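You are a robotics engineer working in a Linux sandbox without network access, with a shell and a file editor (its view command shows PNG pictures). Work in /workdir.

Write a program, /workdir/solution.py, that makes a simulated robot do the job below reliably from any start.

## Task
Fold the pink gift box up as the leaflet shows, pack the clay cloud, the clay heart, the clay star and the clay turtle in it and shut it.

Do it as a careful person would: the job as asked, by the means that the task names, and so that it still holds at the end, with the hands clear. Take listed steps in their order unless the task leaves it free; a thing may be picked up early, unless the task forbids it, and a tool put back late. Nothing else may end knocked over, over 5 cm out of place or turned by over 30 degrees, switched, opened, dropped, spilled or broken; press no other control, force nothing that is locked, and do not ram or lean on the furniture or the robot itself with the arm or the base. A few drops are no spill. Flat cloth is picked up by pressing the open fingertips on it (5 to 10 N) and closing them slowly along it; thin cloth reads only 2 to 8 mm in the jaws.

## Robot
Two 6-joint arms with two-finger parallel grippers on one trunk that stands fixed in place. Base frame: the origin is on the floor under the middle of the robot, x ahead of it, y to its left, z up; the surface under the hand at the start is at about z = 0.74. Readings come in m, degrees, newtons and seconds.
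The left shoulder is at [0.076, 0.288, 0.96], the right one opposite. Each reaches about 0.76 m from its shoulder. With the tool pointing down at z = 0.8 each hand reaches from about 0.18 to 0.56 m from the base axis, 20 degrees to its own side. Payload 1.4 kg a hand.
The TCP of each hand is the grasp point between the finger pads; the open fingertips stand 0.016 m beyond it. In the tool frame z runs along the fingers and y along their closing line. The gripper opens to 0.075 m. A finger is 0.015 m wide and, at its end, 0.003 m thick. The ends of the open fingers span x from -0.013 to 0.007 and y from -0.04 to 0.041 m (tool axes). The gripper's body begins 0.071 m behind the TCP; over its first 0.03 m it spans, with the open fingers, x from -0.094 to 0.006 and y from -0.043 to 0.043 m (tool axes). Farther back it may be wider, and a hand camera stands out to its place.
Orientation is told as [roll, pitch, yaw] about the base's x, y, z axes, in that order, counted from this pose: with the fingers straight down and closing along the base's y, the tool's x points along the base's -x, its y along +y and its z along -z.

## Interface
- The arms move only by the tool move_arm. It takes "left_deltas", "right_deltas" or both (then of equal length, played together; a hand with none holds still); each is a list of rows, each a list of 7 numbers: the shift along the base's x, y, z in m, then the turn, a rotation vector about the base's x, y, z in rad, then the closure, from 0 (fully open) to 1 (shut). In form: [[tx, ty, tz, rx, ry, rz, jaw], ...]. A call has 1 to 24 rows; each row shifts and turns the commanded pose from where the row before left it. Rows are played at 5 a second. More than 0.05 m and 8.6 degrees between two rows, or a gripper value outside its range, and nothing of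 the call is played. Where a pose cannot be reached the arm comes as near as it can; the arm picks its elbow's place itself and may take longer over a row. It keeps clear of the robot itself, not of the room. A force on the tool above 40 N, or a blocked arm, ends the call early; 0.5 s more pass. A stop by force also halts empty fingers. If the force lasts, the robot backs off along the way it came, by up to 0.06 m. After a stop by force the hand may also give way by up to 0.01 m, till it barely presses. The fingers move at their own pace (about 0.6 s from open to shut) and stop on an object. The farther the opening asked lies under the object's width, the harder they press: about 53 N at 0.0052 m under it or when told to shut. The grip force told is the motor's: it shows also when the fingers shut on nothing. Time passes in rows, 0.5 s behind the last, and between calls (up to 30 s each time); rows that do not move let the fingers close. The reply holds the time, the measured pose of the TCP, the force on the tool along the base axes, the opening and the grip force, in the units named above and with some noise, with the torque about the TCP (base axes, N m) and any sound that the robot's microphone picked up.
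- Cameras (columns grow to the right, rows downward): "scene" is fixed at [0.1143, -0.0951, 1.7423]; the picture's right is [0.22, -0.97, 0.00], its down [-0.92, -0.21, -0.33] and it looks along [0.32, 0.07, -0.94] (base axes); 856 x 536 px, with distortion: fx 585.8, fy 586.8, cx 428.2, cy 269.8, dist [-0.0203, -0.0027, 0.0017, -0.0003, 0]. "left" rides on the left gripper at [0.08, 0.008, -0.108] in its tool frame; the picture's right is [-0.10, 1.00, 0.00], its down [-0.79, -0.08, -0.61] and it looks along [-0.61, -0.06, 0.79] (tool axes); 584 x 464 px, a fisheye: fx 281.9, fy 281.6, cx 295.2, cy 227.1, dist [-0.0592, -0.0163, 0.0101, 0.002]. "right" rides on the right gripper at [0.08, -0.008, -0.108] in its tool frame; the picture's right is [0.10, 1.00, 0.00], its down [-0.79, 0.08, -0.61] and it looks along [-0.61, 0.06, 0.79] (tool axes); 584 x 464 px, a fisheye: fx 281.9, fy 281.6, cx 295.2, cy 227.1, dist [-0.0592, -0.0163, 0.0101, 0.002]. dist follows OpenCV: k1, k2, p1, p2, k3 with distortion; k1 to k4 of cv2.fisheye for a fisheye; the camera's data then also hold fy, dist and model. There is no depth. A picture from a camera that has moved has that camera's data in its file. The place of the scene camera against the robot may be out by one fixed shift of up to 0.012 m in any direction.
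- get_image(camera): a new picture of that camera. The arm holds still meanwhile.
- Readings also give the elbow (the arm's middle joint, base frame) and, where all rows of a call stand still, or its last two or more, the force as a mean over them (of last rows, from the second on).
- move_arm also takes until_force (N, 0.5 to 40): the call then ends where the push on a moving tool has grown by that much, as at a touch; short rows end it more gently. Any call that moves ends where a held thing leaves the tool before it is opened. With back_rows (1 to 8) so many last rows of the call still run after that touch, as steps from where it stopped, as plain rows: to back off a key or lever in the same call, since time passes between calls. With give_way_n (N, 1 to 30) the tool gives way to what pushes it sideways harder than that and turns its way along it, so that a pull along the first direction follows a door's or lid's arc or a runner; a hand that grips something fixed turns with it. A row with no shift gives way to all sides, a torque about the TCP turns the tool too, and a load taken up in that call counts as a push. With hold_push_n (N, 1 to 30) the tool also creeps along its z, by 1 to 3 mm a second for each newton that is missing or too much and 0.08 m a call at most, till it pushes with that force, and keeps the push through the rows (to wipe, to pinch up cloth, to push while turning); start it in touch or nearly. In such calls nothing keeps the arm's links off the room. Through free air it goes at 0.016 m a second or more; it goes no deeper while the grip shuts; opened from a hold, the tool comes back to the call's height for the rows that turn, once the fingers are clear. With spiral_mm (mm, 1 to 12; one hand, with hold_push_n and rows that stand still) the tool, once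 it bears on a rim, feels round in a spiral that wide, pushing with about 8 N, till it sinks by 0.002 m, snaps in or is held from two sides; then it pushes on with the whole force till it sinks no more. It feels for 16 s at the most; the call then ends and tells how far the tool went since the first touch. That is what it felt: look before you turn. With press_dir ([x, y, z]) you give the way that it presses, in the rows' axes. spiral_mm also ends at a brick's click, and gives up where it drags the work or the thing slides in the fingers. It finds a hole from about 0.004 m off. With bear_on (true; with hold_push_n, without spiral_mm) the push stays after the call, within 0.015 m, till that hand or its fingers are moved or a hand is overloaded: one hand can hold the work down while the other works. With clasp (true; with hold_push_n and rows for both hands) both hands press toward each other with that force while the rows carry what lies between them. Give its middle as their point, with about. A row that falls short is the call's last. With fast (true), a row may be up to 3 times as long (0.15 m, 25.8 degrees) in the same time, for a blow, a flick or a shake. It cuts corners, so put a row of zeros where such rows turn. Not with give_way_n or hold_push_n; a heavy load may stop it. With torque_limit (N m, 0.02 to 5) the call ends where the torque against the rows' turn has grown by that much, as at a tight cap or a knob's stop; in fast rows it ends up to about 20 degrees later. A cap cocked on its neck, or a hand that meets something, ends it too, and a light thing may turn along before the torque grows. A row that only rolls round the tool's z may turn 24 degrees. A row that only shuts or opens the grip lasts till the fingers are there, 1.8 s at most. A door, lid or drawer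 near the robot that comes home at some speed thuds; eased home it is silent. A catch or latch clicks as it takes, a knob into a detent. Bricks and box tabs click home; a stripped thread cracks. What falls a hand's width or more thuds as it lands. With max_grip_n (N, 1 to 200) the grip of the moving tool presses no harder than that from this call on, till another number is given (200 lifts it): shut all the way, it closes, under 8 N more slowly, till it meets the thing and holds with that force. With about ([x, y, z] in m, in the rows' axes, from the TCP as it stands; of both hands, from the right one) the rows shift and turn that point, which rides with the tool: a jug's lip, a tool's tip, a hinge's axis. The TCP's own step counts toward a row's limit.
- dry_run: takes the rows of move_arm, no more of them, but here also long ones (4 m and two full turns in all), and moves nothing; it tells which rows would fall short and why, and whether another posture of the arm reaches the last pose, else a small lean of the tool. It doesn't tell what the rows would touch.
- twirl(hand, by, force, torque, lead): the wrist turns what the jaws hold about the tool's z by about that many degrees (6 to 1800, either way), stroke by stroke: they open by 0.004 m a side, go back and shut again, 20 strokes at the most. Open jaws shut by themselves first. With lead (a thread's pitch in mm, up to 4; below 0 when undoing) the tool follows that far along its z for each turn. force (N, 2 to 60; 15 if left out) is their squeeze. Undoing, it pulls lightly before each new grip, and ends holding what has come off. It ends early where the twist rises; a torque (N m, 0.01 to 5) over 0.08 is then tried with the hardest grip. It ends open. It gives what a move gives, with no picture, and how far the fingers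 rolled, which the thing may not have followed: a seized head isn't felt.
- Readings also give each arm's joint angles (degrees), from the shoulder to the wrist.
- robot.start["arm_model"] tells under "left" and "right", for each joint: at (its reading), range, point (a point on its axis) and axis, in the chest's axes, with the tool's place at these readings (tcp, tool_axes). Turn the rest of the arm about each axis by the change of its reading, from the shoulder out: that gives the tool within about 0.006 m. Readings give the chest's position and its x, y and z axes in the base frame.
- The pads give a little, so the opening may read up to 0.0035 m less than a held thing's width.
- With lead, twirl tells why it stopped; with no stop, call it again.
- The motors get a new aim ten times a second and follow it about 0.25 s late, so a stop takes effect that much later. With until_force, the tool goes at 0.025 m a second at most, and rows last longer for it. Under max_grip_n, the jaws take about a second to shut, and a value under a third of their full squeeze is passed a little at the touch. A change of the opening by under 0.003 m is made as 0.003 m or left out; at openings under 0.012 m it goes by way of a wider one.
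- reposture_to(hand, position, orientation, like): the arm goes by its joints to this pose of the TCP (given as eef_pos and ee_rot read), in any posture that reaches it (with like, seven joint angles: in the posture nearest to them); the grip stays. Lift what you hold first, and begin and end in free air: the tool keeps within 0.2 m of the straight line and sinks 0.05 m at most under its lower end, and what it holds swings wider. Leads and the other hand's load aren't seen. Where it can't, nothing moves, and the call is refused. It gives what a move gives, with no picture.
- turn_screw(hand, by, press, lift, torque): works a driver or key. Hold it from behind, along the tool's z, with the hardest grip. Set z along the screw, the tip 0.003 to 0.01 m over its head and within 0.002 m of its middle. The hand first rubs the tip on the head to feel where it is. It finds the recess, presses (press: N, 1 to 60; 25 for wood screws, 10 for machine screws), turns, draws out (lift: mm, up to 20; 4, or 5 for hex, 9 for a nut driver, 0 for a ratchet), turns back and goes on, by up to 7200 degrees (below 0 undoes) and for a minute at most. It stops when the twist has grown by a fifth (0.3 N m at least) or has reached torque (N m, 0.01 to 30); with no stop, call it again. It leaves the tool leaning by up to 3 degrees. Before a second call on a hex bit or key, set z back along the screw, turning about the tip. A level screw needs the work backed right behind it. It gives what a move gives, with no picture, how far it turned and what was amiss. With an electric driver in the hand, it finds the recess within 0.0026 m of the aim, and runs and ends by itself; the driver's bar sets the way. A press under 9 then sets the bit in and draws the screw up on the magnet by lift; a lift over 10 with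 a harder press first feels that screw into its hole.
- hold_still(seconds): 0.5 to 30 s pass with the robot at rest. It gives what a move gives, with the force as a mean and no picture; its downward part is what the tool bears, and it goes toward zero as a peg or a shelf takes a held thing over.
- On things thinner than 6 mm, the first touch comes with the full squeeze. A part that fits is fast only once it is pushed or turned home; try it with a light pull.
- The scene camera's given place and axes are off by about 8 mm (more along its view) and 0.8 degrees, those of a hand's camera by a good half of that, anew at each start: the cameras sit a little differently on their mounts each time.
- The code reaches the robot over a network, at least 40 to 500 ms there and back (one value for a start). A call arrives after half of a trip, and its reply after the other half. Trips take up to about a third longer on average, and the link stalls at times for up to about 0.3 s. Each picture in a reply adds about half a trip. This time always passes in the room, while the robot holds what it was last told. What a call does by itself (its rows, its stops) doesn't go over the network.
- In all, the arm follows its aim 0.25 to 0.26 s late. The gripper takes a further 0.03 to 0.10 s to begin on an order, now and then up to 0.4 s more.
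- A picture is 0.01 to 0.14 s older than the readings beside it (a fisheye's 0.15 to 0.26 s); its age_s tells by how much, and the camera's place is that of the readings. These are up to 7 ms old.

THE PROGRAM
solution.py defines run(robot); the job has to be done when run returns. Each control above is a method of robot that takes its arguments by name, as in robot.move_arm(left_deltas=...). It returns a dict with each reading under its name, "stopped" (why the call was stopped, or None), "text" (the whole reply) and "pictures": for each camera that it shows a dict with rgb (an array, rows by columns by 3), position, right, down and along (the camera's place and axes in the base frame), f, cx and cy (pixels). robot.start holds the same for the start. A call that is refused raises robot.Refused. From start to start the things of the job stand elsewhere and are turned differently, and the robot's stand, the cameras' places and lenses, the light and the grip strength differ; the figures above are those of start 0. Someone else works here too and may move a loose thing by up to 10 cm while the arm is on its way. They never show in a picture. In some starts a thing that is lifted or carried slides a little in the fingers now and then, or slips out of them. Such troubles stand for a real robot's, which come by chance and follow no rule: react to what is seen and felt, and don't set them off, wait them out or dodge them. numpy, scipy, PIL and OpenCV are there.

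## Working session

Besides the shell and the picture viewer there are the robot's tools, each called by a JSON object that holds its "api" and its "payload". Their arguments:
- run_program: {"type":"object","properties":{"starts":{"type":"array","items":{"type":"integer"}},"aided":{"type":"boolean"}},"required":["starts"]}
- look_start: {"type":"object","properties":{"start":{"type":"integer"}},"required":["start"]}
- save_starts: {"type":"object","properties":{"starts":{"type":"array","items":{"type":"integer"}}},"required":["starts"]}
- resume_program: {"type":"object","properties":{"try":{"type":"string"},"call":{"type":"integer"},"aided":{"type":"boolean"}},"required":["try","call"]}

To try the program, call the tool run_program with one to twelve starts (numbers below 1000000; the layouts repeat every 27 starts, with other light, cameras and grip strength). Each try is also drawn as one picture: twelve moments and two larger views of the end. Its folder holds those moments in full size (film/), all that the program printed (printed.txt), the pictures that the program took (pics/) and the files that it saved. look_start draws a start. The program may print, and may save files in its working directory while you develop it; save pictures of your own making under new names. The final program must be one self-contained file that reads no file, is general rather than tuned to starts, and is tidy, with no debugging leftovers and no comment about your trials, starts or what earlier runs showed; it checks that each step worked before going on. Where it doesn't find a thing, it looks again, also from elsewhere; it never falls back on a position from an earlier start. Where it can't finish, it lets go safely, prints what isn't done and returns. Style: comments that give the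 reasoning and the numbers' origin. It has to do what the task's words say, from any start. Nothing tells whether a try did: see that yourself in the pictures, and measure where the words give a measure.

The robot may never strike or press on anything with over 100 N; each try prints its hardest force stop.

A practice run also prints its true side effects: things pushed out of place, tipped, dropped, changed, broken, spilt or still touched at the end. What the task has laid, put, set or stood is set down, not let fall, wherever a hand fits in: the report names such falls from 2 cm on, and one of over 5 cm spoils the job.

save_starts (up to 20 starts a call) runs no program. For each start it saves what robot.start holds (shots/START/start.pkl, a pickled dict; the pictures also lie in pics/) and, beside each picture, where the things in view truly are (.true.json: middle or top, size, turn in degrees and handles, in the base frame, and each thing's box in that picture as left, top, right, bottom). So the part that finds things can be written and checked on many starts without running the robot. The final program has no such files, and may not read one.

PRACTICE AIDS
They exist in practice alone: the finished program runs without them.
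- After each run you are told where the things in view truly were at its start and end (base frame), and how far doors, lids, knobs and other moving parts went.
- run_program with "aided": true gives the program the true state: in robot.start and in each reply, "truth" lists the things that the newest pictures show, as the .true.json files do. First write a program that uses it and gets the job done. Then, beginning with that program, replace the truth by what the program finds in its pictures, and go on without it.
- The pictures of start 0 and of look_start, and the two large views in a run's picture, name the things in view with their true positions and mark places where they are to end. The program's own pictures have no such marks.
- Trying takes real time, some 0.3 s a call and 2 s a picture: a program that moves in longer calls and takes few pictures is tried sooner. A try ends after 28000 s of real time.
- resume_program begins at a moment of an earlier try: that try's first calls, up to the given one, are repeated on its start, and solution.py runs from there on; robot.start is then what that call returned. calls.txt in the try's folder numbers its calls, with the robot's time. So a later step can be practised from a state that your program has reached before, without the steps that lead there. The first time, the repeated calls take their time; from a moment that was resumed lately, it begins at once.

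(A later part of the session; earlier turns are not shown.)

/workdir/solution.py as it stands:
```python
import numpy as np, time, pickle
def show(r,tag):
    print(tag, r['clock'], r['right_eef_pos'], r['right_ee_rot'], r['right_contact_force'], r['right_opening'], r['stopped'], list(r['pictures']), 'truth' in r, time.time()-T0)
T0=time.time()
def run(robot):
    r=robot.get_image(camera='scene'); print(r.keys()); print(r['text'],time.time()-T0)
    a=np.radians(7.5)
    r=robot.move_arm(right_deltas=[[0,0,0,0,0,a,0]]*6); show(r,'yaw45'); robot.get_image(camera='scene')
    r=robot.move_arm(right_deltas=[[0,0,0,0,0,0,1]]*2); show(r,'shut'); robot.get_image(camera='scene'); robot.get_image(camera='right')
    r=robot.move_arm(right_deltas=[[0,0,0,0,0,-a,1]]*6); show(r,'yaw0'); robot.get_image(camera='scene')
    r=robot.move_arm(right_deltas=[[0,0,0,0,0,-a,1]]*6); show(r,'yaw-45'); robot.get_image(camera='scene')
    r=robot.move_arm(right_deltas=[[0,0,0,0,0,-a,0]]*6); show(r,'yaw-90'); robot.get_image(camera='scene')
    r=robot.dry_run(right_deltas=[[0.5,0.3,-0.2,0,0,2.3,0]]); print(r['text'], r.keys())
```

```bash
cd /workdir; ls runs/004_start2/pics; python3 -c "
from PIL import Image
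import glob, numpy as np
fs=sorted(glob.glob('runs/004_start2/pics/*scene.png'))[1:]
W=Image.new('RGB',(600*3,560*2))
for i,f in enumerate(fs[:6]):
    a=np.array(Image.open(f).convert('RGB').crop((456,50,856,423)).resize((600,560),Image.LANCZOS)).astype(float)/255
    W.paste(Image.fromarray((a**0.55*255).astype('uint8')),((i%3)*600,(i//3)*560))
W.save('pics/g.png')
fs=sorted(glob.glob('runs/004_start2/pics/*right.png'))
W=Image.new('RGB',(584*2,464))
for i,f in enumerate(fs): W.paste(Image.open(f),(i*584,0))
W.save('pics/g2.png')
"
```

```text
000_left.json
000_left.png
000_right.json
000_right.png
000_scene.json
000_scene.png
001_scene.json
001_scene.png
003_scene.json
003_scene.png
005_scene.json
005_scene.png
006_right.json
006_right.png
008_scene.json
008_scene.png
010_scene.json
010_scene.png
012_scene.json
012_scene.png
```

View /workdir/pics/g.png

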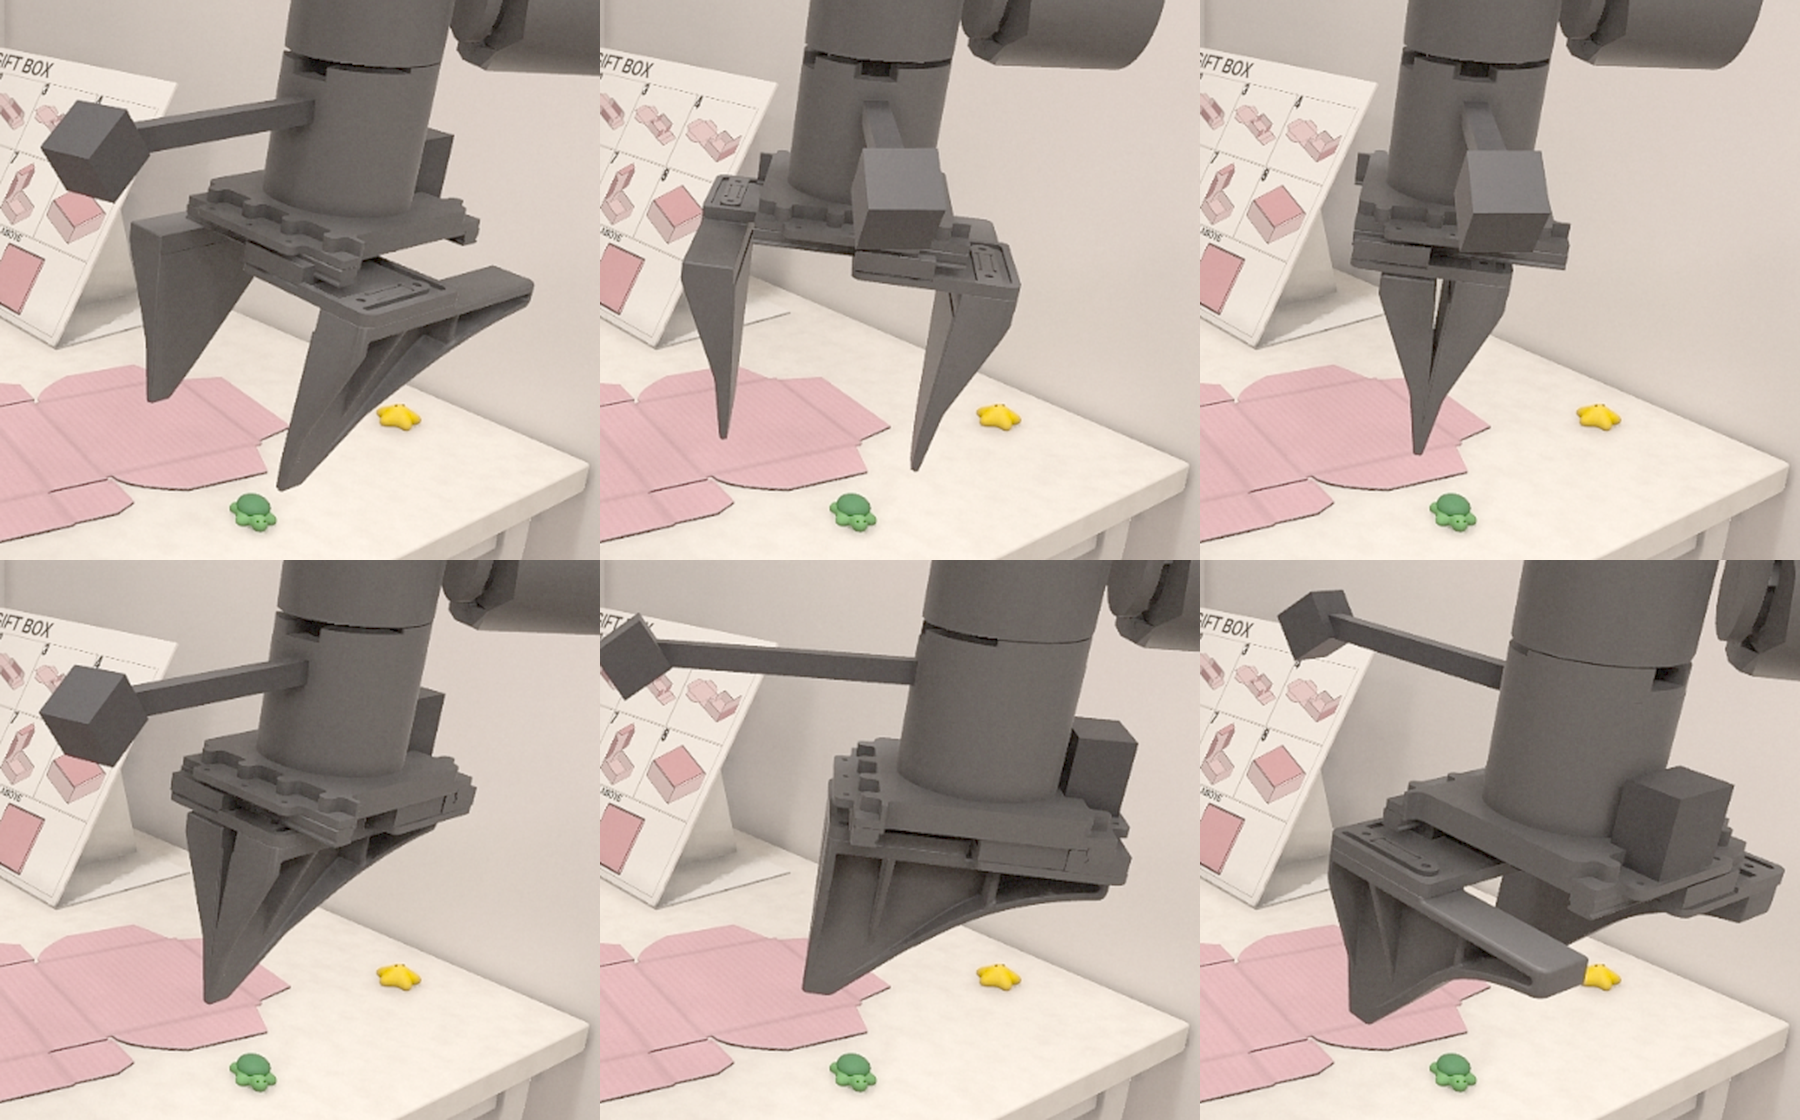

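View /workdir/pics/g2.png

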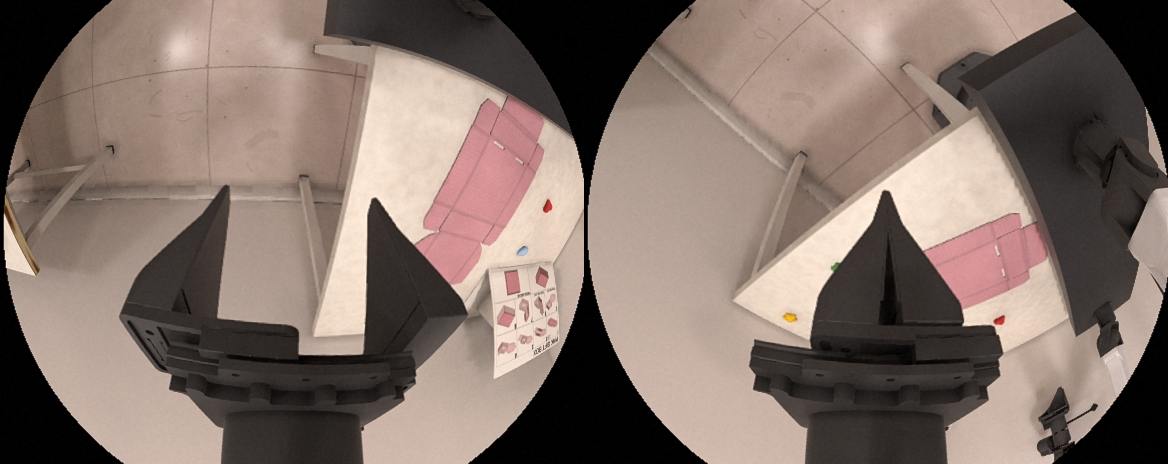

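View /workdir/runs/004_start2/film.png

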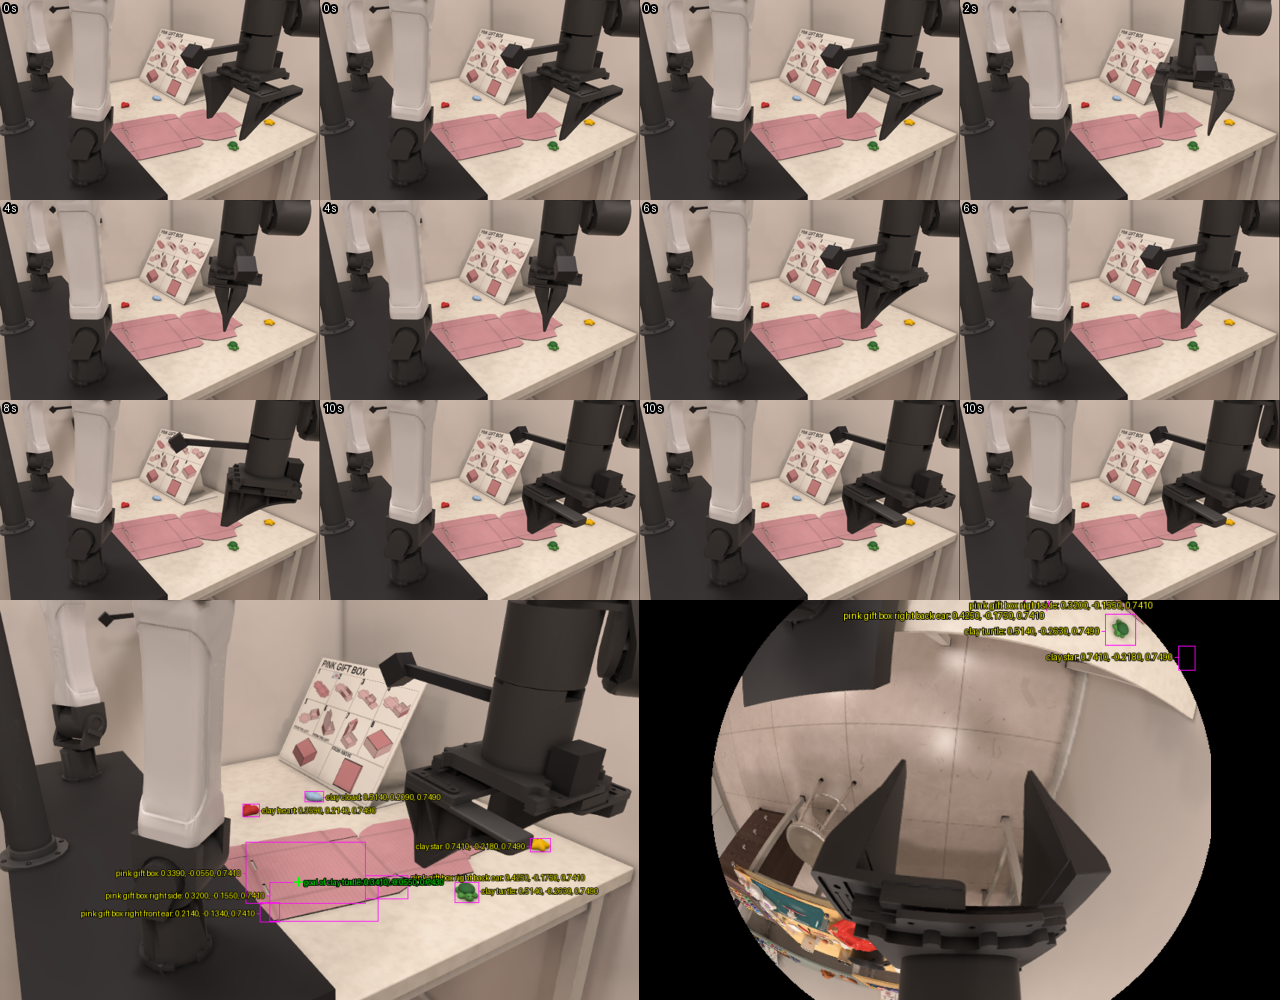

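```bash
cd /workdir; mkdir -p src dev
cat > dev/rect.py <<'E'
import pickle, json, numpy as np, cv2
def proj(p,X):
    R=np.array([p['right'],p['down'],p['along']]); c=(X-p['position'])@R.T
    d=p['dist']
    if p['model']=='fisheye':
        r=np.hypot(c[...,0],c[...,1]); t=np.arctan2(r,c[...,2]); td=t*(1+d[0]*t**2+d[1]*t**4+d[2]*t**6+d[3]*t**8)
        x,y=c[...,0]*td/r,c[...,1]*td/r
    else:
        a,b=c[...,0]/c[...,2],c[...,1]/c[...,2]; r2=a*a+b*b; k=1+d[0]*r2+d[1]*r2**2+d[4]*r2**3
        x=a*k+2*d[2]*a*b+d[3]*(r2+2*a*a); y=b*k+d[2]*(r2+2*b*b)+2*d[3]*a*b
    return np.stack([p['f']*x+p['cx'],p['fy']*y+p['cy']],-1)
if __name__=='__main__':
    ims=[]
    for s in [15,9,16]:
        d=pickle.load(open(f'shots/{s}/start.pkl','rb')); p=d['pictures']['scene']
        T={t['name']:t for t in json.load(open(f'shots/{s}/pics/000_scene.true.json'))['things']}
        b=T['pink gift box']; a=np.radians(b['yaw']+90)
        u,v=np.meshgrid(np.arange(-0.22,0.36,1/3000),np.arange(0.15,-0.15,-1/3000))
        X=np.stack([b['centre'][0]+u*np.cos(a)-v*np.sin(a),b['centre'][1]+u*np.sin(a)+v*np.cos(a),u*0+0.743],-1)
        m=proj(p,X).astype('float32'); im=cv2.remap(p['rgb'],m[...,0],m[...,1],cv2.INTER_CUBIC)
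        cv2.imwrite(f'pics/rect{s}.png',im[...,::-1])
    # mean local geometry from the truth
    acc={}
    for s in range(27):
        T={}
        for c in ['scene','left','right']:
            for t in json.load(open(f'shots/{s}/pics/000_{c}.true.json'))['things']: T[t['name']]=t
        b=T['pink gift box']; a=np.radians(b['yaw']+90)
        R=np.array([[np.cos(a),np.sin(a),0],[-np.sin(a),np.cos(a),0],[0,0,1]])
        for k,t in T.items():
            if 'pivot' in t:
                acc.setdefault(k,[]).append(np.concatenate([(R@(np.array(x)-b['centre']))[:2] for x in [t['pivot'],t['centre']]+t.get('handles',[])]))
    for k,v in acc.items(): print(k,len(v),(np.mean(v,0)*1000).round(1))
E
python3 dev/rect.py
```

```text
pink gift box left side 24 [0.000e+00 7.650e+01 1.000e-01 1.022e+02]
pink gift box right side 24 [-1.00e-01 -7.63e+01 -1.00e-01 -1.02e+02]
pink gift box right front ear 25 [ -78.2 -102.6 -107.5 -101.8 -130.2  -97.6]
pink gift box left front ear 25 [ -78.   102.8 -107.5  102.1 -130.2   91.9]
pink gift box left back ear 17 [ 78.4 102.7 106.8 102.  128.8  91.8]
pink gift box right back ear 23 [  78.  -102.7  106.7 -101.9  128.6  -97.8]
pink gift box front wall 25 [ -81.6    0.2 -107.2    0.3]
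pink gift box wall top 25 [-132.6    0.2 -136.2    0.2]
pink gift box inner wall 23 [-139.5    0.2 -164.8    0.2 -181.7    0.3]
pink gift box back wall 25 [ 81.5   0.  107.3  -0. ]
pink gift box lid 3 [1.324e+02 2.000e-01 2.093e+02 4.000e-01]
pink gift box lid flap 1 [286.2   0.7 306.4   1.2 320.7   0.7]
pink gift box right lid wing 9 [ 209.5  -71.6  212.7  -91.3  224.7 -106.6]
pink gift box left lid wing 4 [209.2  72.5 212.1  92.2 224.2 107.6]
```

View /workdir/pics/rect15.png

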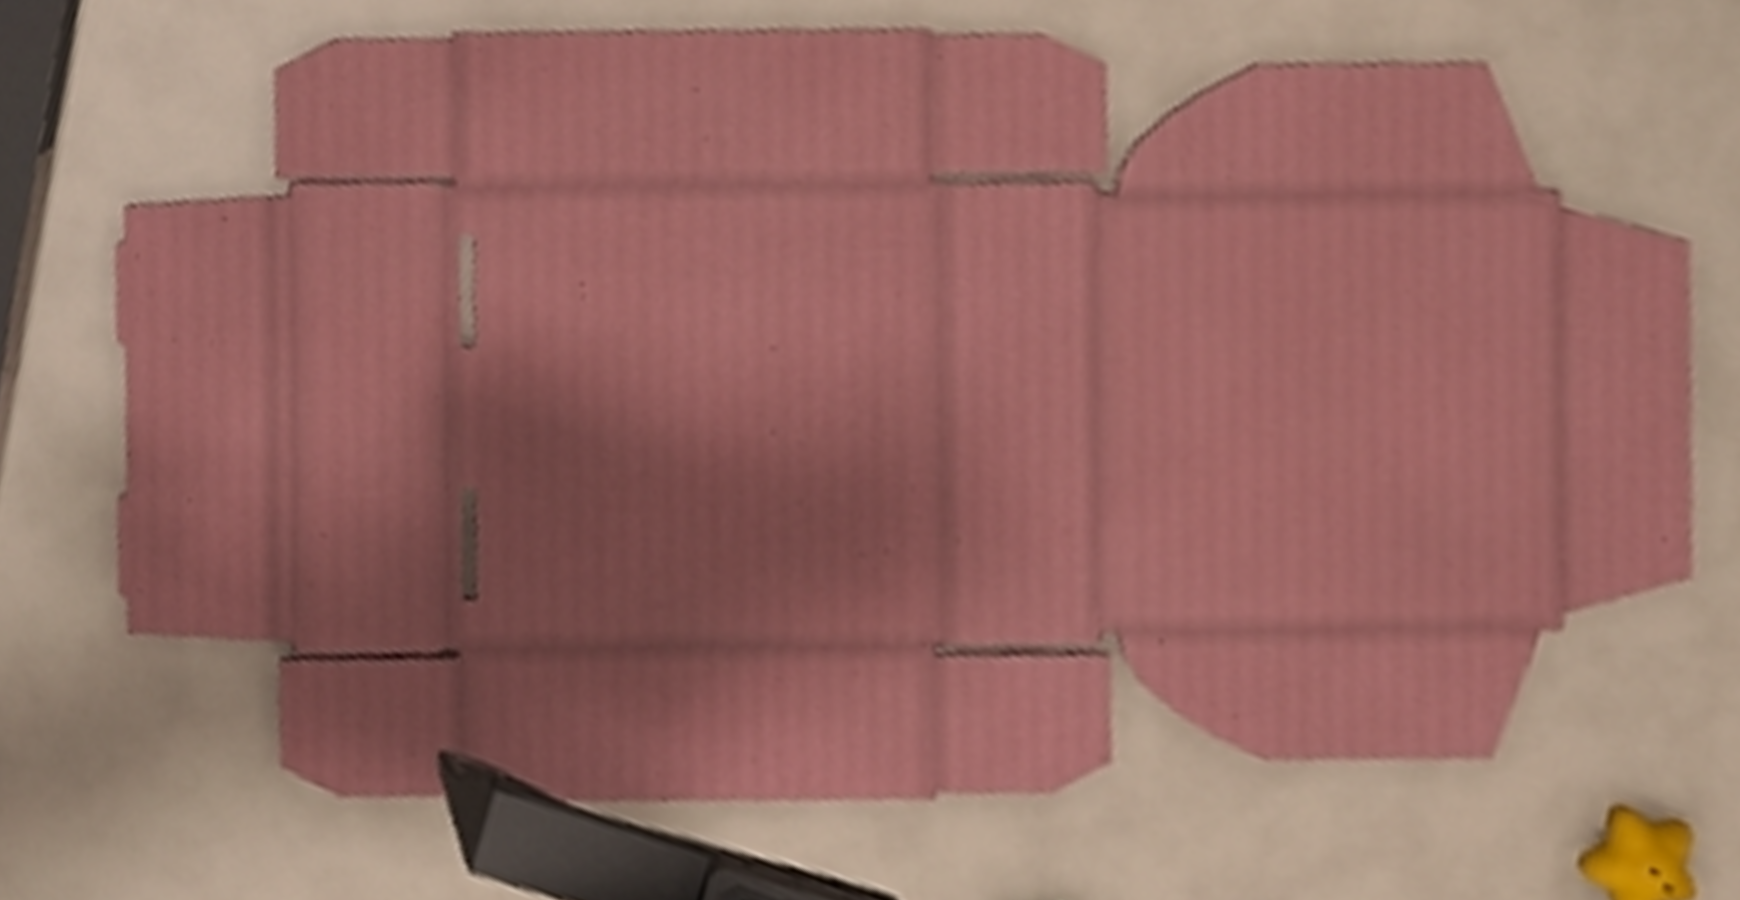

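```bash
cd /workdir
cat > src/a_base.py <<'E'
import time
import cv2
import numpy as np
from scipy.spatial.transform import Rotation

UP = np.array([0.0, 0.0, 1.0])
TOOL_DOWN = np.diag([-1.0, 1.0, -1.0])  # the tool's axes at roll = pitch = yaw = 0


def turn(rotvec):
    return cv2.Rodrigues(np.asarray(rotvec, float))[0]


def rotvec(matrix):
    return Rotation.from_matrix(matrix).as_rotvec()


def about(axis, degrees):
    return turn(np.eye(3)["xyz".index(axis)] * np.radians(degrees))


def pose(rotation=None, position=(0, 0, 0)):
    out = np.eye(4)
    if rotation is not None:
        out[:3, :3] = rotation
    out[:3, 3] = position
    return out


def inverse(frame):
    return pose(frame[:3, :3].T, -frame[:3, :3].T @ frame[:3, 3])


def apply(frame, points):
    return np.asarray(points, float) @ frame[:3, :3].T + frame[:3, 3]


def hinge(point, axis, radians):
    rotation = turn(np.asarray(axis, float) * radians)
    return pose(rotation, point - rotation @ point)


def between(a, b, share):
    return pose(turn(share * rotvec(b[:3, :3] @ a[:3, :3].T)) @ a[:3, :3],
                a[:3, 3] + share * (b[:3, 3] - a[:3, 3]))


def gap(a, b):
    """Shift and turn, in the common axes, that lead from pose a to pose b."""
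    return np.concatenate([b[:3, 3] - a[:3, 3], rotvec(b[:3, :3] @ a[:3, :3].T)])


def unit(vector):
    vector = np.asarray(vector, float)
    return vector / np.linalg.norm(vector, axis=-1, keepdims=True)


class Chain:
    """The six joints of one arm, from robot.start["arm_model"]."""
    REAL = [0, 1, 3, 4, 5, 6]  # the third of the seven readings belongs to no joint

    def __init__(self, model, chest):
        self.at = np.radians(model["at"])[self.REAL]
        self.axes = unit(np.array(model["axis"])[self.REAL])
        self.points = np.array(model["point"])[self.REAL] + chest
        self.low, self.high = np.radians(model["range"])[self.REAL].T
        self.tool = pose(Rotation.from_matrix(np.array(model["tool_axes"]).T).as_matrix(),
                         np.array(model["tcp"]) + chest)

    def forward(self, joints):
        """The tool's pose, and each joint's axis and a point on it."""
        frame, axes, points = np.eye(4), [], []
        for axis, point, angle in zip(self.axes, self.points, joints - self.at):
            axes.append(frame[:3, :3] @ axis)
            points.append(apply(frame, point))
            frame = frame @ hinge(point, axis, angle)
        return frame @ self.tool, np.array(axes), np.array(points)

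    def jacobian(self, joints):
        tool, axes, points = self.forward(joints)
        return tool, np.hstack([np.cross(axes, tool[:3, 3] - points), axes]).T

    def solve(self, target, joints):
        """Joints within their ranges that come nearest to target, and the miss in m."""
        weight = np.array([1, 1, 1, 0.15, 0.15, 0.15])
        joints = np.array(joints, float)
        for _ in range(40):
            tool, jac = self.jacobian(joints)
            error, jac = gap(tool, target) * weight, jac * weight[:, None]
            if np.linalg.norm(error) < 1e-4:
                break
            step = np.linalg.solve(jac.T @ jac + 1e-4 * np.eye(6), jac.T @ error)
            joints = np.clip(joints + step / max(1, np.abs(step).max() / 0.4), self.low, self.high)
        return joints, np.linalg.norm(error)


class View:
    """One picture with its lens; frame is the camera's pose as told."""

    def __init__(self, picture):
        self.rgb = picture["rgb"]
        axes = np.array([picture["right"], picture["down"], picture["along"]], float).T
        self.frame = pose(Rotation.from_matrix(axes).as_matrix(), picture["position"])
        self.focal = np.array([picture["f"], picture.get("fy", picture["f"])])
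        self.centre = np.array([picture["cx"], picture["cy"]])
        self.fisheye = picture.get("model") == "fisheye"
        self.dist = np.append(picture.get("dist", []), np.zeros(5))[:5]

    def project(self, points):
        """Pixels of points given in the camera's axes."""
        k = self.dist
        xy, z = points[..., :2], points[..., 2]
        if self.fisheye:
            r = np.maximum(np.hypot(xy[..., 0], xy[..., 1]), 1e-9)
            t = np.minimum(np.arctan2(r, z), 1.5)
            s = t * t
            flat = xy * (t * (1 + s * (k[0] + s * (k[1] + s * (k[2] + s * k[3])))) / r)[..., None]
        else:
            a, b = np.moveaxis(np.clip(xy / np.maximum(z, 1e-3)[..., None], -1.8, 1.8), -1, 0)
            s = a * a + b * b
            radial = 1 + s * (k[0] + s * (k[1] + s * k[4]))
            flat = np.stack([a * radial + 2 * k[2] * a * b + k[3] * (s + 2 * a * a),
                             b * radial + k[2] * (s + 2 * b * b) + 2 * k[3] * a * b], -1)
        return flat * self.focal + self.centre

    def rays(self, pixels):
        """Unit rays, in the camera's axes, through these pixels."""
        flat = ((np.asarray(pixels, float) - self.centre) / self.focal).reshape(-1, 1, 2)
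        if self.fisheye:
            flat = cv2.fisheye.undistortPoints(flat, np.eye(3), self.dist[:4])
        else:
            flat = cv2.undistortPoints(flat, np.eye(3), self.dist)
        return unit(np.column_stack([flat[:, 0], np.ones(len(flat))]))
E
cat > dev/x_simple.py <<'E'
import pickle
TIP=np.array([0,0,0.016])
class Rig:
    def __init__(s,robot):
        s.robot=robot; s.r=robot.start; s.log=[]
        s.cmd={h:s.read(h) for h in ('left','right')}
        s.jaw={h:float(np.clip(1-s.r[h+'_opening']/0.075,0,1)) for h in ('left','right')}
    def read(s,h):
        return pose(Rotation.from_euler('xyz',s.r[h+'_ee_rot'],degrees=True).as_matrix()@TOOL_DOWN,s.r[h+'_eef_pos'])
    def go(s,left=None,right=None,step=0.03,jl=None,jr=None,tag='',**kw):
        W={h:(w if isinstance(w,list) else [w]) for h,w in (('left',left),('right',right)) if w is not None}
        if jl is not None: s.jaw['left']=jl
        if jr is not None: s.jaw['right']=jr
        rows={h:[] for h in W}
        for i in range(max(len(w) for w in W.values())):
            G={h:gap(s.cmd[h],W[h][min(i,len(W[h])-1)]) for h in W}
            n=max(max(1,int(np.ceil(np.linalg.norm(g[:3])/step)),int(np.ceil(np.linalg.norm(g[3:])/0.13))) for g in G.values())
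            for h in W:
                rows[h]+=[[float(x) for x in G[h]/n]+[s.jaw[h]]]*n; s.cmd[h]=W[h][min(i,len(W[h])-1)].copy()
        N=len(next(iter(rows.values())))
        for i in range(0,N,24):
            s.r=s.robot.move_arm(**{h+'_deltas':rows[h][i:i+24] for h in W},**kw)
            if s.r['stopped']:
                print('STOPPED',s.r['stopped'])
                for h in W: s.cmd[h]=s.read(h)
                break
        for h in W:
            g=gap(s.cmd[h],s.read(h))
            print(tag,s.r['clock'],h,s.r[h+'_eef_pos'],'off',(g[:3]*1000).round(1),np.degrees(g[3:]).round(1),'F',s.r[h+'_contact_force'],'op',s.r[h+'_opening'],{k:v for k,v in s.r.items() if not k.startswith(('left_','right_','chest','left joints','right joints')) and k not in('text','stopped','clock','truth','pictures')})
    def pic(s,cam):
        r=s.robot.get_image(camera=cam)
        s.log.append((cam,r['pictures'][cam],{k:v for k,v in s.r.items() if k not in('pictures','truth')},r.get('truth')))
        if r.get('truth'): print('   pic',cam,[(t['name'][14:],t['now']) if 'now' in t else (t['centre'],t['yaw'],t['tilt']) for t in r['truth'] if abs(t.get('now',0))>0.5 or t['name']=='pink gift box'])
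        return r
    def save(s): pickle.dump(s.log,open('log.pkl','wb'))
def tool(tip,yaw=0,lean=0,roll=0):
    R=about('z',yaw)@about('y',-lean)@about('x',roll)@TOOL_DOWN
    return pose(R,np.array(tip)-R@TIP)
def truebox(r):
    b=[t for t in r['truth'] if t['name']=='pink gift box'][0]
    return pose(about('z',b['yaw']+90),[b['centre'][0],b['centre'][1],0.74])
E
cat > dev/e1.py <<'E'
def run(robot):
    g=Rig(robot); B=truebox(robot.start)
    rng=np.random.default_rng(0)
    park={'left':tool([0.3,0.35,0.93]),'right':tool([0.3,-0.42,0.93])}
    for h,o,sg in (('right','left',1),('left','right',-1)):
        g.go(**{o:park[o]})
        for (u,v,z,yaw,lean,roll) in [(0,-.05,.15,0,0,0),(0,-.05,.15,45,0,0),(0,-.05,.15,90,0,0),(0,-.1,.08,90,25,0),(0,-.05,.08,0,0,30),(0,-.1,.06,0,0,45),(-.05,0,.08,0,-25,0),(0,0,.08,-45,0,0),(0.05,0,.06,0,20,0),(0.2,0,.08,0,10,0),(0.2,-.05,.08,60,10,0),(0.2,-.05,.08,0,10,30),(-.1,-.03,.08,40,0,0),(-.1,-.05,.08,90,10,0),(0,-.05,.15,0,0,0)]:
            g.go(**{h:B@tool([u,v*sg,z],yaw*sg,lean,roll*sg)},jl=1,jr=1,step=0.04); g.pic(h)
    g.save()
E
cat src/a_base.py dev/x_simple.py dev/e1.py > solution.py; MUJOCO_GL=osmesa python3 -c "
import mujoco
m=mujoco.MjModel.from_xml_string('<mujoco><worldbody><geom size=\"1\"/></worldbody></mujoco>'); r=mujoco.Renderer(m); print('ok')" 2>&1 | tail -1
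```

```text
AttributeError: 'NoneType' object has no attribute 'glGetError'
```

{"api": "run_program", "payload": {"starts": [0,20], "aided": true}}

```text
start 0: the program ran to its end; ended at 89 s after 62 calls; force stops 0; side effects: none; picture: runs/005_start0/film.png
truly, at the start (base frame, m): pink gift box middle [0.353, -0.079, 0.741], turned -87.0 degrees; clay cloud middle [0.467, 0.232, 0.749], turned -117.0 degrees; pink gift box inside top [0.354, -0.079, 0.743], turned -87.0 degrees; clay heart middle [0.505, 0.09, 0.749], turned -57.0 degrees; clay star middle [0.49, -0.348, 0.749], turned -131.0 degrees; clay turtle middle [0.666, -0.236, 0.749], turned 84.0 degrees; pink gift box left side middle [0.348, 0.023, 0.741], turned to -0.0 degrees (shut 90.0, open 0.0); pink gift box right side middle [0.357, -0.181, 0.741], turned to -0.0 degrees (shut 90.0, open 0.0); pink gift box right front ear middle [0.25, -0.186, 0.741], turned to -0.0 degrees (shut 90.0, open 0.0); pink gift box left front ear middle [0.241, 0.018, 0.741], turned to -0.0 degrees (shut 90.0, open 0.0); pink gift box left back ear middle [0.455, 0.028, 0.741], turned to 0.0 degrees (shut 90.0, open 0.0); pink gift box right back ear middle [0.464, -0.176, 0.741], turned to 0.0 degrees (shut 90.0, open 0.0); pink gift box front wall middle [0.245, -0.084, 0.741], turned to -0.0 degrees (shut 90.0, open 0.0); pink gift box wall top middle [0.217, -0.085, 0.741], turned to -0.0 degrees (shut 90.0, open 0.0); pink gift box inner wall middle [0.188, -0.087, 0.741], turned to 0.0 degrees (shut 90.0, open 0.0); pink gift box back wall middle [0.46, -0.074, 0.741], turned to -0.0 degrees (shut 90.0, open 0.0)
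truly, at the end (base frame, m): pink gift box middle [0.353, -0.079, 0.741], turned -87.0 degrees; clay cloud middle [0.467, 0.232, 0.749], turned -117.0 degrees; pink gift box inside top [0.354, -0.079, 0.743], turned -87.0 degrees; clay heart middle [0.505, 0.09, 0.749], turned -57.0 degrees; clay star middle [0.49, -0.348, 0.749], turned -131.0 degrees; clay turtle middle [0.666, -0.236, 0.749], turned 84.0 degrees; pink gift box front wall middle [0.245, -0.084, 0.741], turned to -0.0 degrees (shut 90.0, open 0.0); pink gift box left front ear middle [0.241, 0.018, 0.741], turned to -0.0 degrees (shut 90.0, open 0.0); pink gift box wall top middle [0.217, -0.085, 0.741], turned to -0.0 degrees (shut 90.0, open 0.0); pink gift box left side middle [0.348, 0.023, 0.741], turned to -0.0 degrees (shut 90.0, open 0.0); pink gift box inner wall middle [0.188, -0.087, 0.741], turned to 0.0 degrees (shut 90.0, open 0.0); pink gift box right front ear middle [0.25, -0.186, 0.741], turned to -0.0 degrees (shut 90.0, open 0.0); pink gift box right side middle [0.357, -0.181, 0.741], turned to -0.0 degrees (shut 90.0, open 0.0); pink gift box back wall middle [0.46, -0.074, 0.741], turned to -0.0 degrees (shut 90.0, open 0.0); pink gift box left back ear middle [0.455, 0.028, 0.741], turned to 0.0 degrees (shut 90.0, open 0.0); pink gift box right back ear middle [0.464, -0.176, 0.741], turned to 0.0 degrees (shut 90.0, open 0.0)
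truly, parts that move: pink gift box left side turns from 90 (shut) to 0 (open) degrees: -0 at the start, -0 to -0 on the way, -0 at the end; pink gift box right side turns from 90 (shut) to 0 (open) degrees: -0 at the start, -0 to -0 on the way, -0 at the end; pink gift box right front ear turns from 90 (shut) to 0 (open) degrees: -0 at the start, -0 to -0 on the way, -0 at the end; pink gift box left front ear turns from 90 (shut) to 0 (open) degrees: -0 at the start, -0 to -0 on the way, -0 at the end; pink gift box left back ear turns from 90 (shut) to 0 (open) degrees: 0 at the start, 0 to 0 on the way, 0 at the end; pink gift box right back ear turns from 90 (shut) to 0 (open) degrees: 0 at the start, 0 to 0 on the way, 0 at the end; pink gift box front wall turns from 90 (shut) to 0 (open) degrees: -0 at the start, -0 to -0 on the way, -0 at the end; pink gift box wall top turns from 90 (shut) to 0 (open) degrees: -0 at the start, -0 to -0 on the way, -0 at the end

   pic left [([0.353, -0.079, 0.741], -87.0, 0)]
 55.0 left [0.3509, -0.0274, 0.9009] off [ 0.5  1.7 -5.1] [0.4 0.5 0.5] F [5.1, -6.2, 0.2] op 0.0 {}
   pic left [([0.353, -0.079, 0.741], -87.0, 0)]
 57.1 left [0.3465, 0.0278, 0.8311] off [-0.9  0.2 -3.4] [0.9 0.4 0.2] F [3.0, -2.2, -1.6] op 0.0 {}
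   pic left [([0.353, -0.079, 0.741], -87.0, 0)]
 61.0 left [0.3514, -0.0208, 0.8389] off [1.4 0.3 5. ] [-0.1 -0.9 -0.6] F [-0.6, 0.2, 2.2] op 0.0 {}
   pic left [([0.353, -0.079, 0.741], -87.0, 0)]
 63.0 left [0.3484, 0.0334, 0.8076] off [ 1.2  1.2 -3.7] [0.7 0.5 0.4] F [-0.8, -0.4, -0.3] op 0.0 {}
   pic left [([0.353, -0.079, 0.741], -87.0, 0)]
 65.7 left [0.3122, -0.0705, 0.8375] off [ 2.4 10.8  3. ] [-4.  -2.1  0.8] F [-5.4, 4.2, 0.3] op 0.0 {'left hand out of reach, approached as far as the arm can': 'row 7 (row 7: joint 4 at its end (1 is at the shoulder); short by 0.009 m and 4.0 degrees)'}
   pic left [([0.353, -0.079, 0.741], -87.0, 0)]
 68.4 left [0.3552, -0.0677, 0.8284] off [ 2.2 11.3 -7.6] [-0.7 -3.  -0.7] F [4.8, -3.7, -0.7] op 0.0 {}
   pic left [([0.353, -0.079, 0.741], -87.0, 0)]
 71.2 left [0.4007, -0.0678, 0.8164] off [3.2 8.9 1.4] [-3.5 -1.8 -1. ] F [0.8, 0.6, 0.2] op 0.0 {}
   pic left [([0.353, -0.079, 0.741], -87.0, 0)]
 73.1 left [0.4812, -0.0637, 0.8284] off [-68.8   5.   -7.4] [-3.2 -7.8 -1. ] F [-4.0, 1.7, 0.6] op 0.0 {'left hand out of reach, approached as far as the arm can': "row 3 (row 3: the arm can't take that pose from this posture; short by 0.035 m and 2.0 degrees)"}
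   pic left [([0.353, -0.079, 0.741], -87.0, 0)]
 76.2 left [0.4745, -0.0101, 0.8162] off [-74.1   6.2 -19.6] [-6.5 -0.5 -1.2] F [-1.0, 0.6, -0.3] op 0.0 {}
   pic left [([0.353, -0.079, 0.741], -87.0, 0)]
 79.4 left [0.4756, -0.0056, 0.814] off [-71.7   5.1 -19.6] [-2.6 -6.   1.7] F [2.0, -0.8, -0.4] op 0.0 {}
   pic left [([0.353, -0.079, 0.741], -87.0, 0)]
 82.3 left [0.1812, -0.0491, 0.8232] off [-70.4   5.2 -12.8] [-7.4 -2.8 -0.6] F [0.4, 1.3, -0.2] op 0.0 {}
   pic left [([0.353, -0.079, 0.741], -87.0, 0)]
 84.2 left [0.1829, -0.0417, 0.8194] off [-67.5 -10.2 -16.4] [-0.6  4.1 35.3] F [1.0, -2.1, 0.4] op 0.0 {'left hand out of reach, approached as far as the arm can': "row 3 (row 3: the arm would meet the robot's body; short by 0.004 m and 7.0 degrees)"}
   pic left [([0.353, -0.079, 0.741], -87.0, 0)]
 88.0 left [0.2806, -0.0389, 0.8954] off [-69.8  -9.8 -10.6] [ 1.5 -1.2 34.1] F [-3.3, 5.2, -0.9] op 0.0 {}
   pic left [([0.353, -0.079, 0.741], -87.0, 0)]

start 20: the program ran to its end; ended at 87 s after 62 calls; force stops 0; side effects: none; picture: runs/005_start20/film.png
truly, at the start (base frame, m): pink gift box middle [0.406, -0.016, 0.741], turned -108.0 degrees; clay cloud middle [0.451, 0.248, 0.749], turned -105.0 degrees; pink gift box inside top [0.407, -0.017, 0.743], turned -108.0 degrees; clay heart middle [0.33, 0.183, 0.749], turned 16.0 degrees; clay star middle [0.488, -0.203, 0.749], turned -5.0 degrees; clay turtle middle [0.764, -0.178, 0.749], turned -144.0 degrees; pink gift box left front ear middle [0.334, 0.114, 0.741], turned to -0.0 degrees (shut 90.0, open 0.0)
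truly, at the end (base frame, m): pink gift box middle [0.406, -0.016, 0.741], turned -108.0 degrees; clay cloud middle [0.451, 0.248, 0.749], turned -105.0 degrees; pink gift box inside top [0.407, -0.017, 0.743], turned -108.0 degrees; clay heart middle [0.33, 0.183, 0.749], turned 16.0 degrees; clay star middle [0.488, -0.203, 0.749], turned -5.0 degrees; clay turtle middle [0.764, -0.178, 0.749], turned -144.0 degrees; pink gift box front wall middle [0.304, 0.016, 0.741], turned to -0.0 degrees (shut 90.0, open 0.0); pink gift box left front ear middle [0.334, 0.114, 0.741], turned to -0.0 degrees (shut 90.0, open 0.0); pink gift box wall top middle [0.276, 0.025, 0.741], turned to -0.0 degrees (shut 90.0, open 0.0); pink gift box left side middle [0.437, 0.081, 0.741], turned to -0.0 degrees (shut 90.0, open 0.0); pink gift box inner wall middle [0.249, 0.034, 0.741], turned to 0.0 degrees (shut 90.0, open 0.0); pink gift box right front ear middle [0.272, -0.081, 0.741], turned to -0.0 degrees (shut 90.0, open 0.0); pink gift box right side middle [0.375, -0.114, 0.741], turned to -0.0 degrees (shut 90.0, open 0.0); pink gift box back wall middle [0.508, -0.049, 0.741], turned to -0.0 degrees (shut 90.0, open 0.0); pink gift box left back ear middle [0.539, 0.048, 0.741], turned to 0.0 degrees (shut 90.0, open 0.0); pink gift box right back ear middle [0.476, -0.146, 0.741], turned to 0.0 degrees (shut 90.0, open 0.0)
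truly, parts that move: pink gift box left front ear turns from 90 (shut) to 0 (open) degrees: -0 at the start, -0 to -0 on the way, -0 at the end; pink gift box left side turns from 90 (shut) to 0 (open) degrees: -0 at the start, -0 to -0 on the way, -0 at the end; pink gift box inner wall turns from 90 (shut) to 0 (open) degrees: 0 at the start, 0 to 0 on the way, 0 at the end; pink gift box wall top turns from 90 (shut) to 0 (open) degrees: -0 at the start, -0 to -0 on the way, -0 at the end; pink gift box front wall turns from 90 (shut) to 0 (open) degrees: -0 at the start, -0 to -0 on the way, -0 at the end; pink gift box left back ear turns from 90 (shut) to 0 (open) degrees: 0 at the start, 0 to 0 on the way, 0 at the end; pink gift box right side turns from 90 (shut) to 0 (open) degrees: -0 at the start, -0 to -0 on the way, -0 at the end; pink gift box right back ear turns from 90 (shut) to 0 (open) degrees: 0 at the start, 0 to 0 on the way, 0 at the end
0)]
 54.8 left [0.4229, 0.033, 0.9021] off [ 1.4  1.4 -3.9] [0.3 0.7 0.5] F [2.8, -2.6, -0.8] op 0.0 {}
   pic left [([0.406, -0.016, 0.741], -108.0, 0)]
 56.9 left [0.4388, 0.0845, 0.8343] off [-0.2 -1.  -0.2] [0.5 0.1 0.3] F [1.9, 0.3, 0.9] op 0.0 {}
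   pic left [([0.406, -0.016, 0.741], -108.0, 0)]
 60.7 left [0.4254, 0.0371, 0.8404] off [ 1.5 -2.1  6.5] [-0.1 -1.2 -0.6] F [3.3, -0.8, 1.2] op 0.0 {}
   pic left [([0.406, -0.016, 0.741], -108.0, 0)]
 62.4 left [0.439, 0.0882, 0.8144] off [-1.4 -1.7  3.1] [ 0.7 -0.3  0.1] F [-5.9, -0.2, 0.4] op 0.0 {}
   pic left [([0.406, -0.016, 0.741], -108.0, 0)]
 64.9 left [0.3855, 0.0234, 0.8314] off [20.6 26.  -3.1] [-15.6  -3.4   2.8] F [-4.0, 2.2, 0.0] op 0.0 {'left hand out of reach, approached as far as the arm can': 'row 6 (row 6: joint 4 at its end (1 is at the shoulder); short by 0.015 m and 7.0 degrees)'}
   pic left [([0.406, -0.016, 0.741], -108.0, 0)]
 67.5 left [0.4244, 0.0133, 0.8252] off [ 18.4  29.3 -10.8] [ -7.9 -11.5  -3. ] F [4.4, -2.5, -0.6] op 0.0 {}
   pic left [([0.406, -0.016, 0.741], -108.0, 0)]
 70.1 left [0.47, -0.0031, 0.816] off [21.7 26.7  1. ] [-12.8  -4.3  -6.5] F [-1.0, 1.3, 1.5] op 0.0 {}
   pic left [([0.406, -0.016, 0.741], -108.0, 0)]
 71.8 left [0.5419, -0.029, 0.8214] off [-51.7  47.9 -14.4] [-14.7  -8.1  -5.3] F [-6.9, 3.6, -0.2] op 0.0 {'left hand out of reach, approached as far as the arm can': "row 3 (row 3: the arm can't take that pose from this posture; short by 0.034 m and 2.0 degrees)"}
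   pic left [([0.406, -0.016, 0.741], -108.0, 0)]
 73.4 left [0.5441, -0.0227, 0.8235] off [-67.    4.8 -12.3] [-17.6   1.1  47.7] F [-2.7, 1.0, 0.5] op 0.0 {'left hand out of reach, approached as far as the arm can': "row 2 (row 2: the arm can't take that pose from this posture; short by 0.006 m and 7.0 degrees)"}
   pic left [([0.406, -0.016, 0.741], -108.0, 0)]
 76.5 left [0.5419, -0.0158, 0.8078] off [-69.9   6.1 -25.8] [-1.4 11.1 48.8] F [6.5, -2.4, -1.8] op 0.0 {}
   pic left [([0.406, -0.016, 0.741], -108.0, 0)]
 79.4 left [0.2557, 0.0489, 0.8174] off [-64.5   5.5 -18.6] [-12.7 -10.5  48.4] F [2.3, -0.5, -0.7] op 0.0 {}
   pic left [([0.406, -0.016, 0.741], -108.0, 0)]
 82.2 left [0.2594, 0.071, 0.818] off [-67.8   5.9 -17.8] [-13.7   9.7  47.8] F [-2.4, 0.5, -0.2] op 0.0 {}
   pic left [([0.406, -0.016, 0.741], -108.0, 0)]
 86.0 left [0.3519, 0.0391, 0.891] off [-69.6   7.5 -15. ] [ -2.9 -16.2  47.5] F [-3.5, 2.9, -0.4] op 0.0 {}
   pic left [([0.406, -0.016, 0.741], -108.0, 0)]
```

```bash
cd /workdir
cat > dev/sheet.py <<'E'
import sys,glob
from PIL import Image, ImageDraw
# usage: sheet.py out cols width files...
out,cols,w=sys.argv[1],int(sys.argv[2]),int(sys.argv[3]); fs=sys.argv[4:]
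ims=[Image.open(f).convert('RGB') for f in fs]; ims=[i.resize((w,int(w*i.height/i.width)),Image.LANCZOS) for i in ims]
h=max(i.height for i in ims); W=Image.new('RGB',(w*cols,h*((len(ims)+cols-1)//cols)))
for k,i in enumerate(ims):
    ImageDraw.Draw(i).text((2,2),fs[k].split('/')[-1],fill=(255,255,0)); W.paste(i,((k%cols)*w,(k//cols)*h))
W.save(out,quality=88)
E
python3 dev/sheet.py pics/s.jpg 3 520 $(ls runs/005_start0/pics/*right.png | sed -n '2p;4p;5p;7p;11p;14p')
```

```text
(no output)
```

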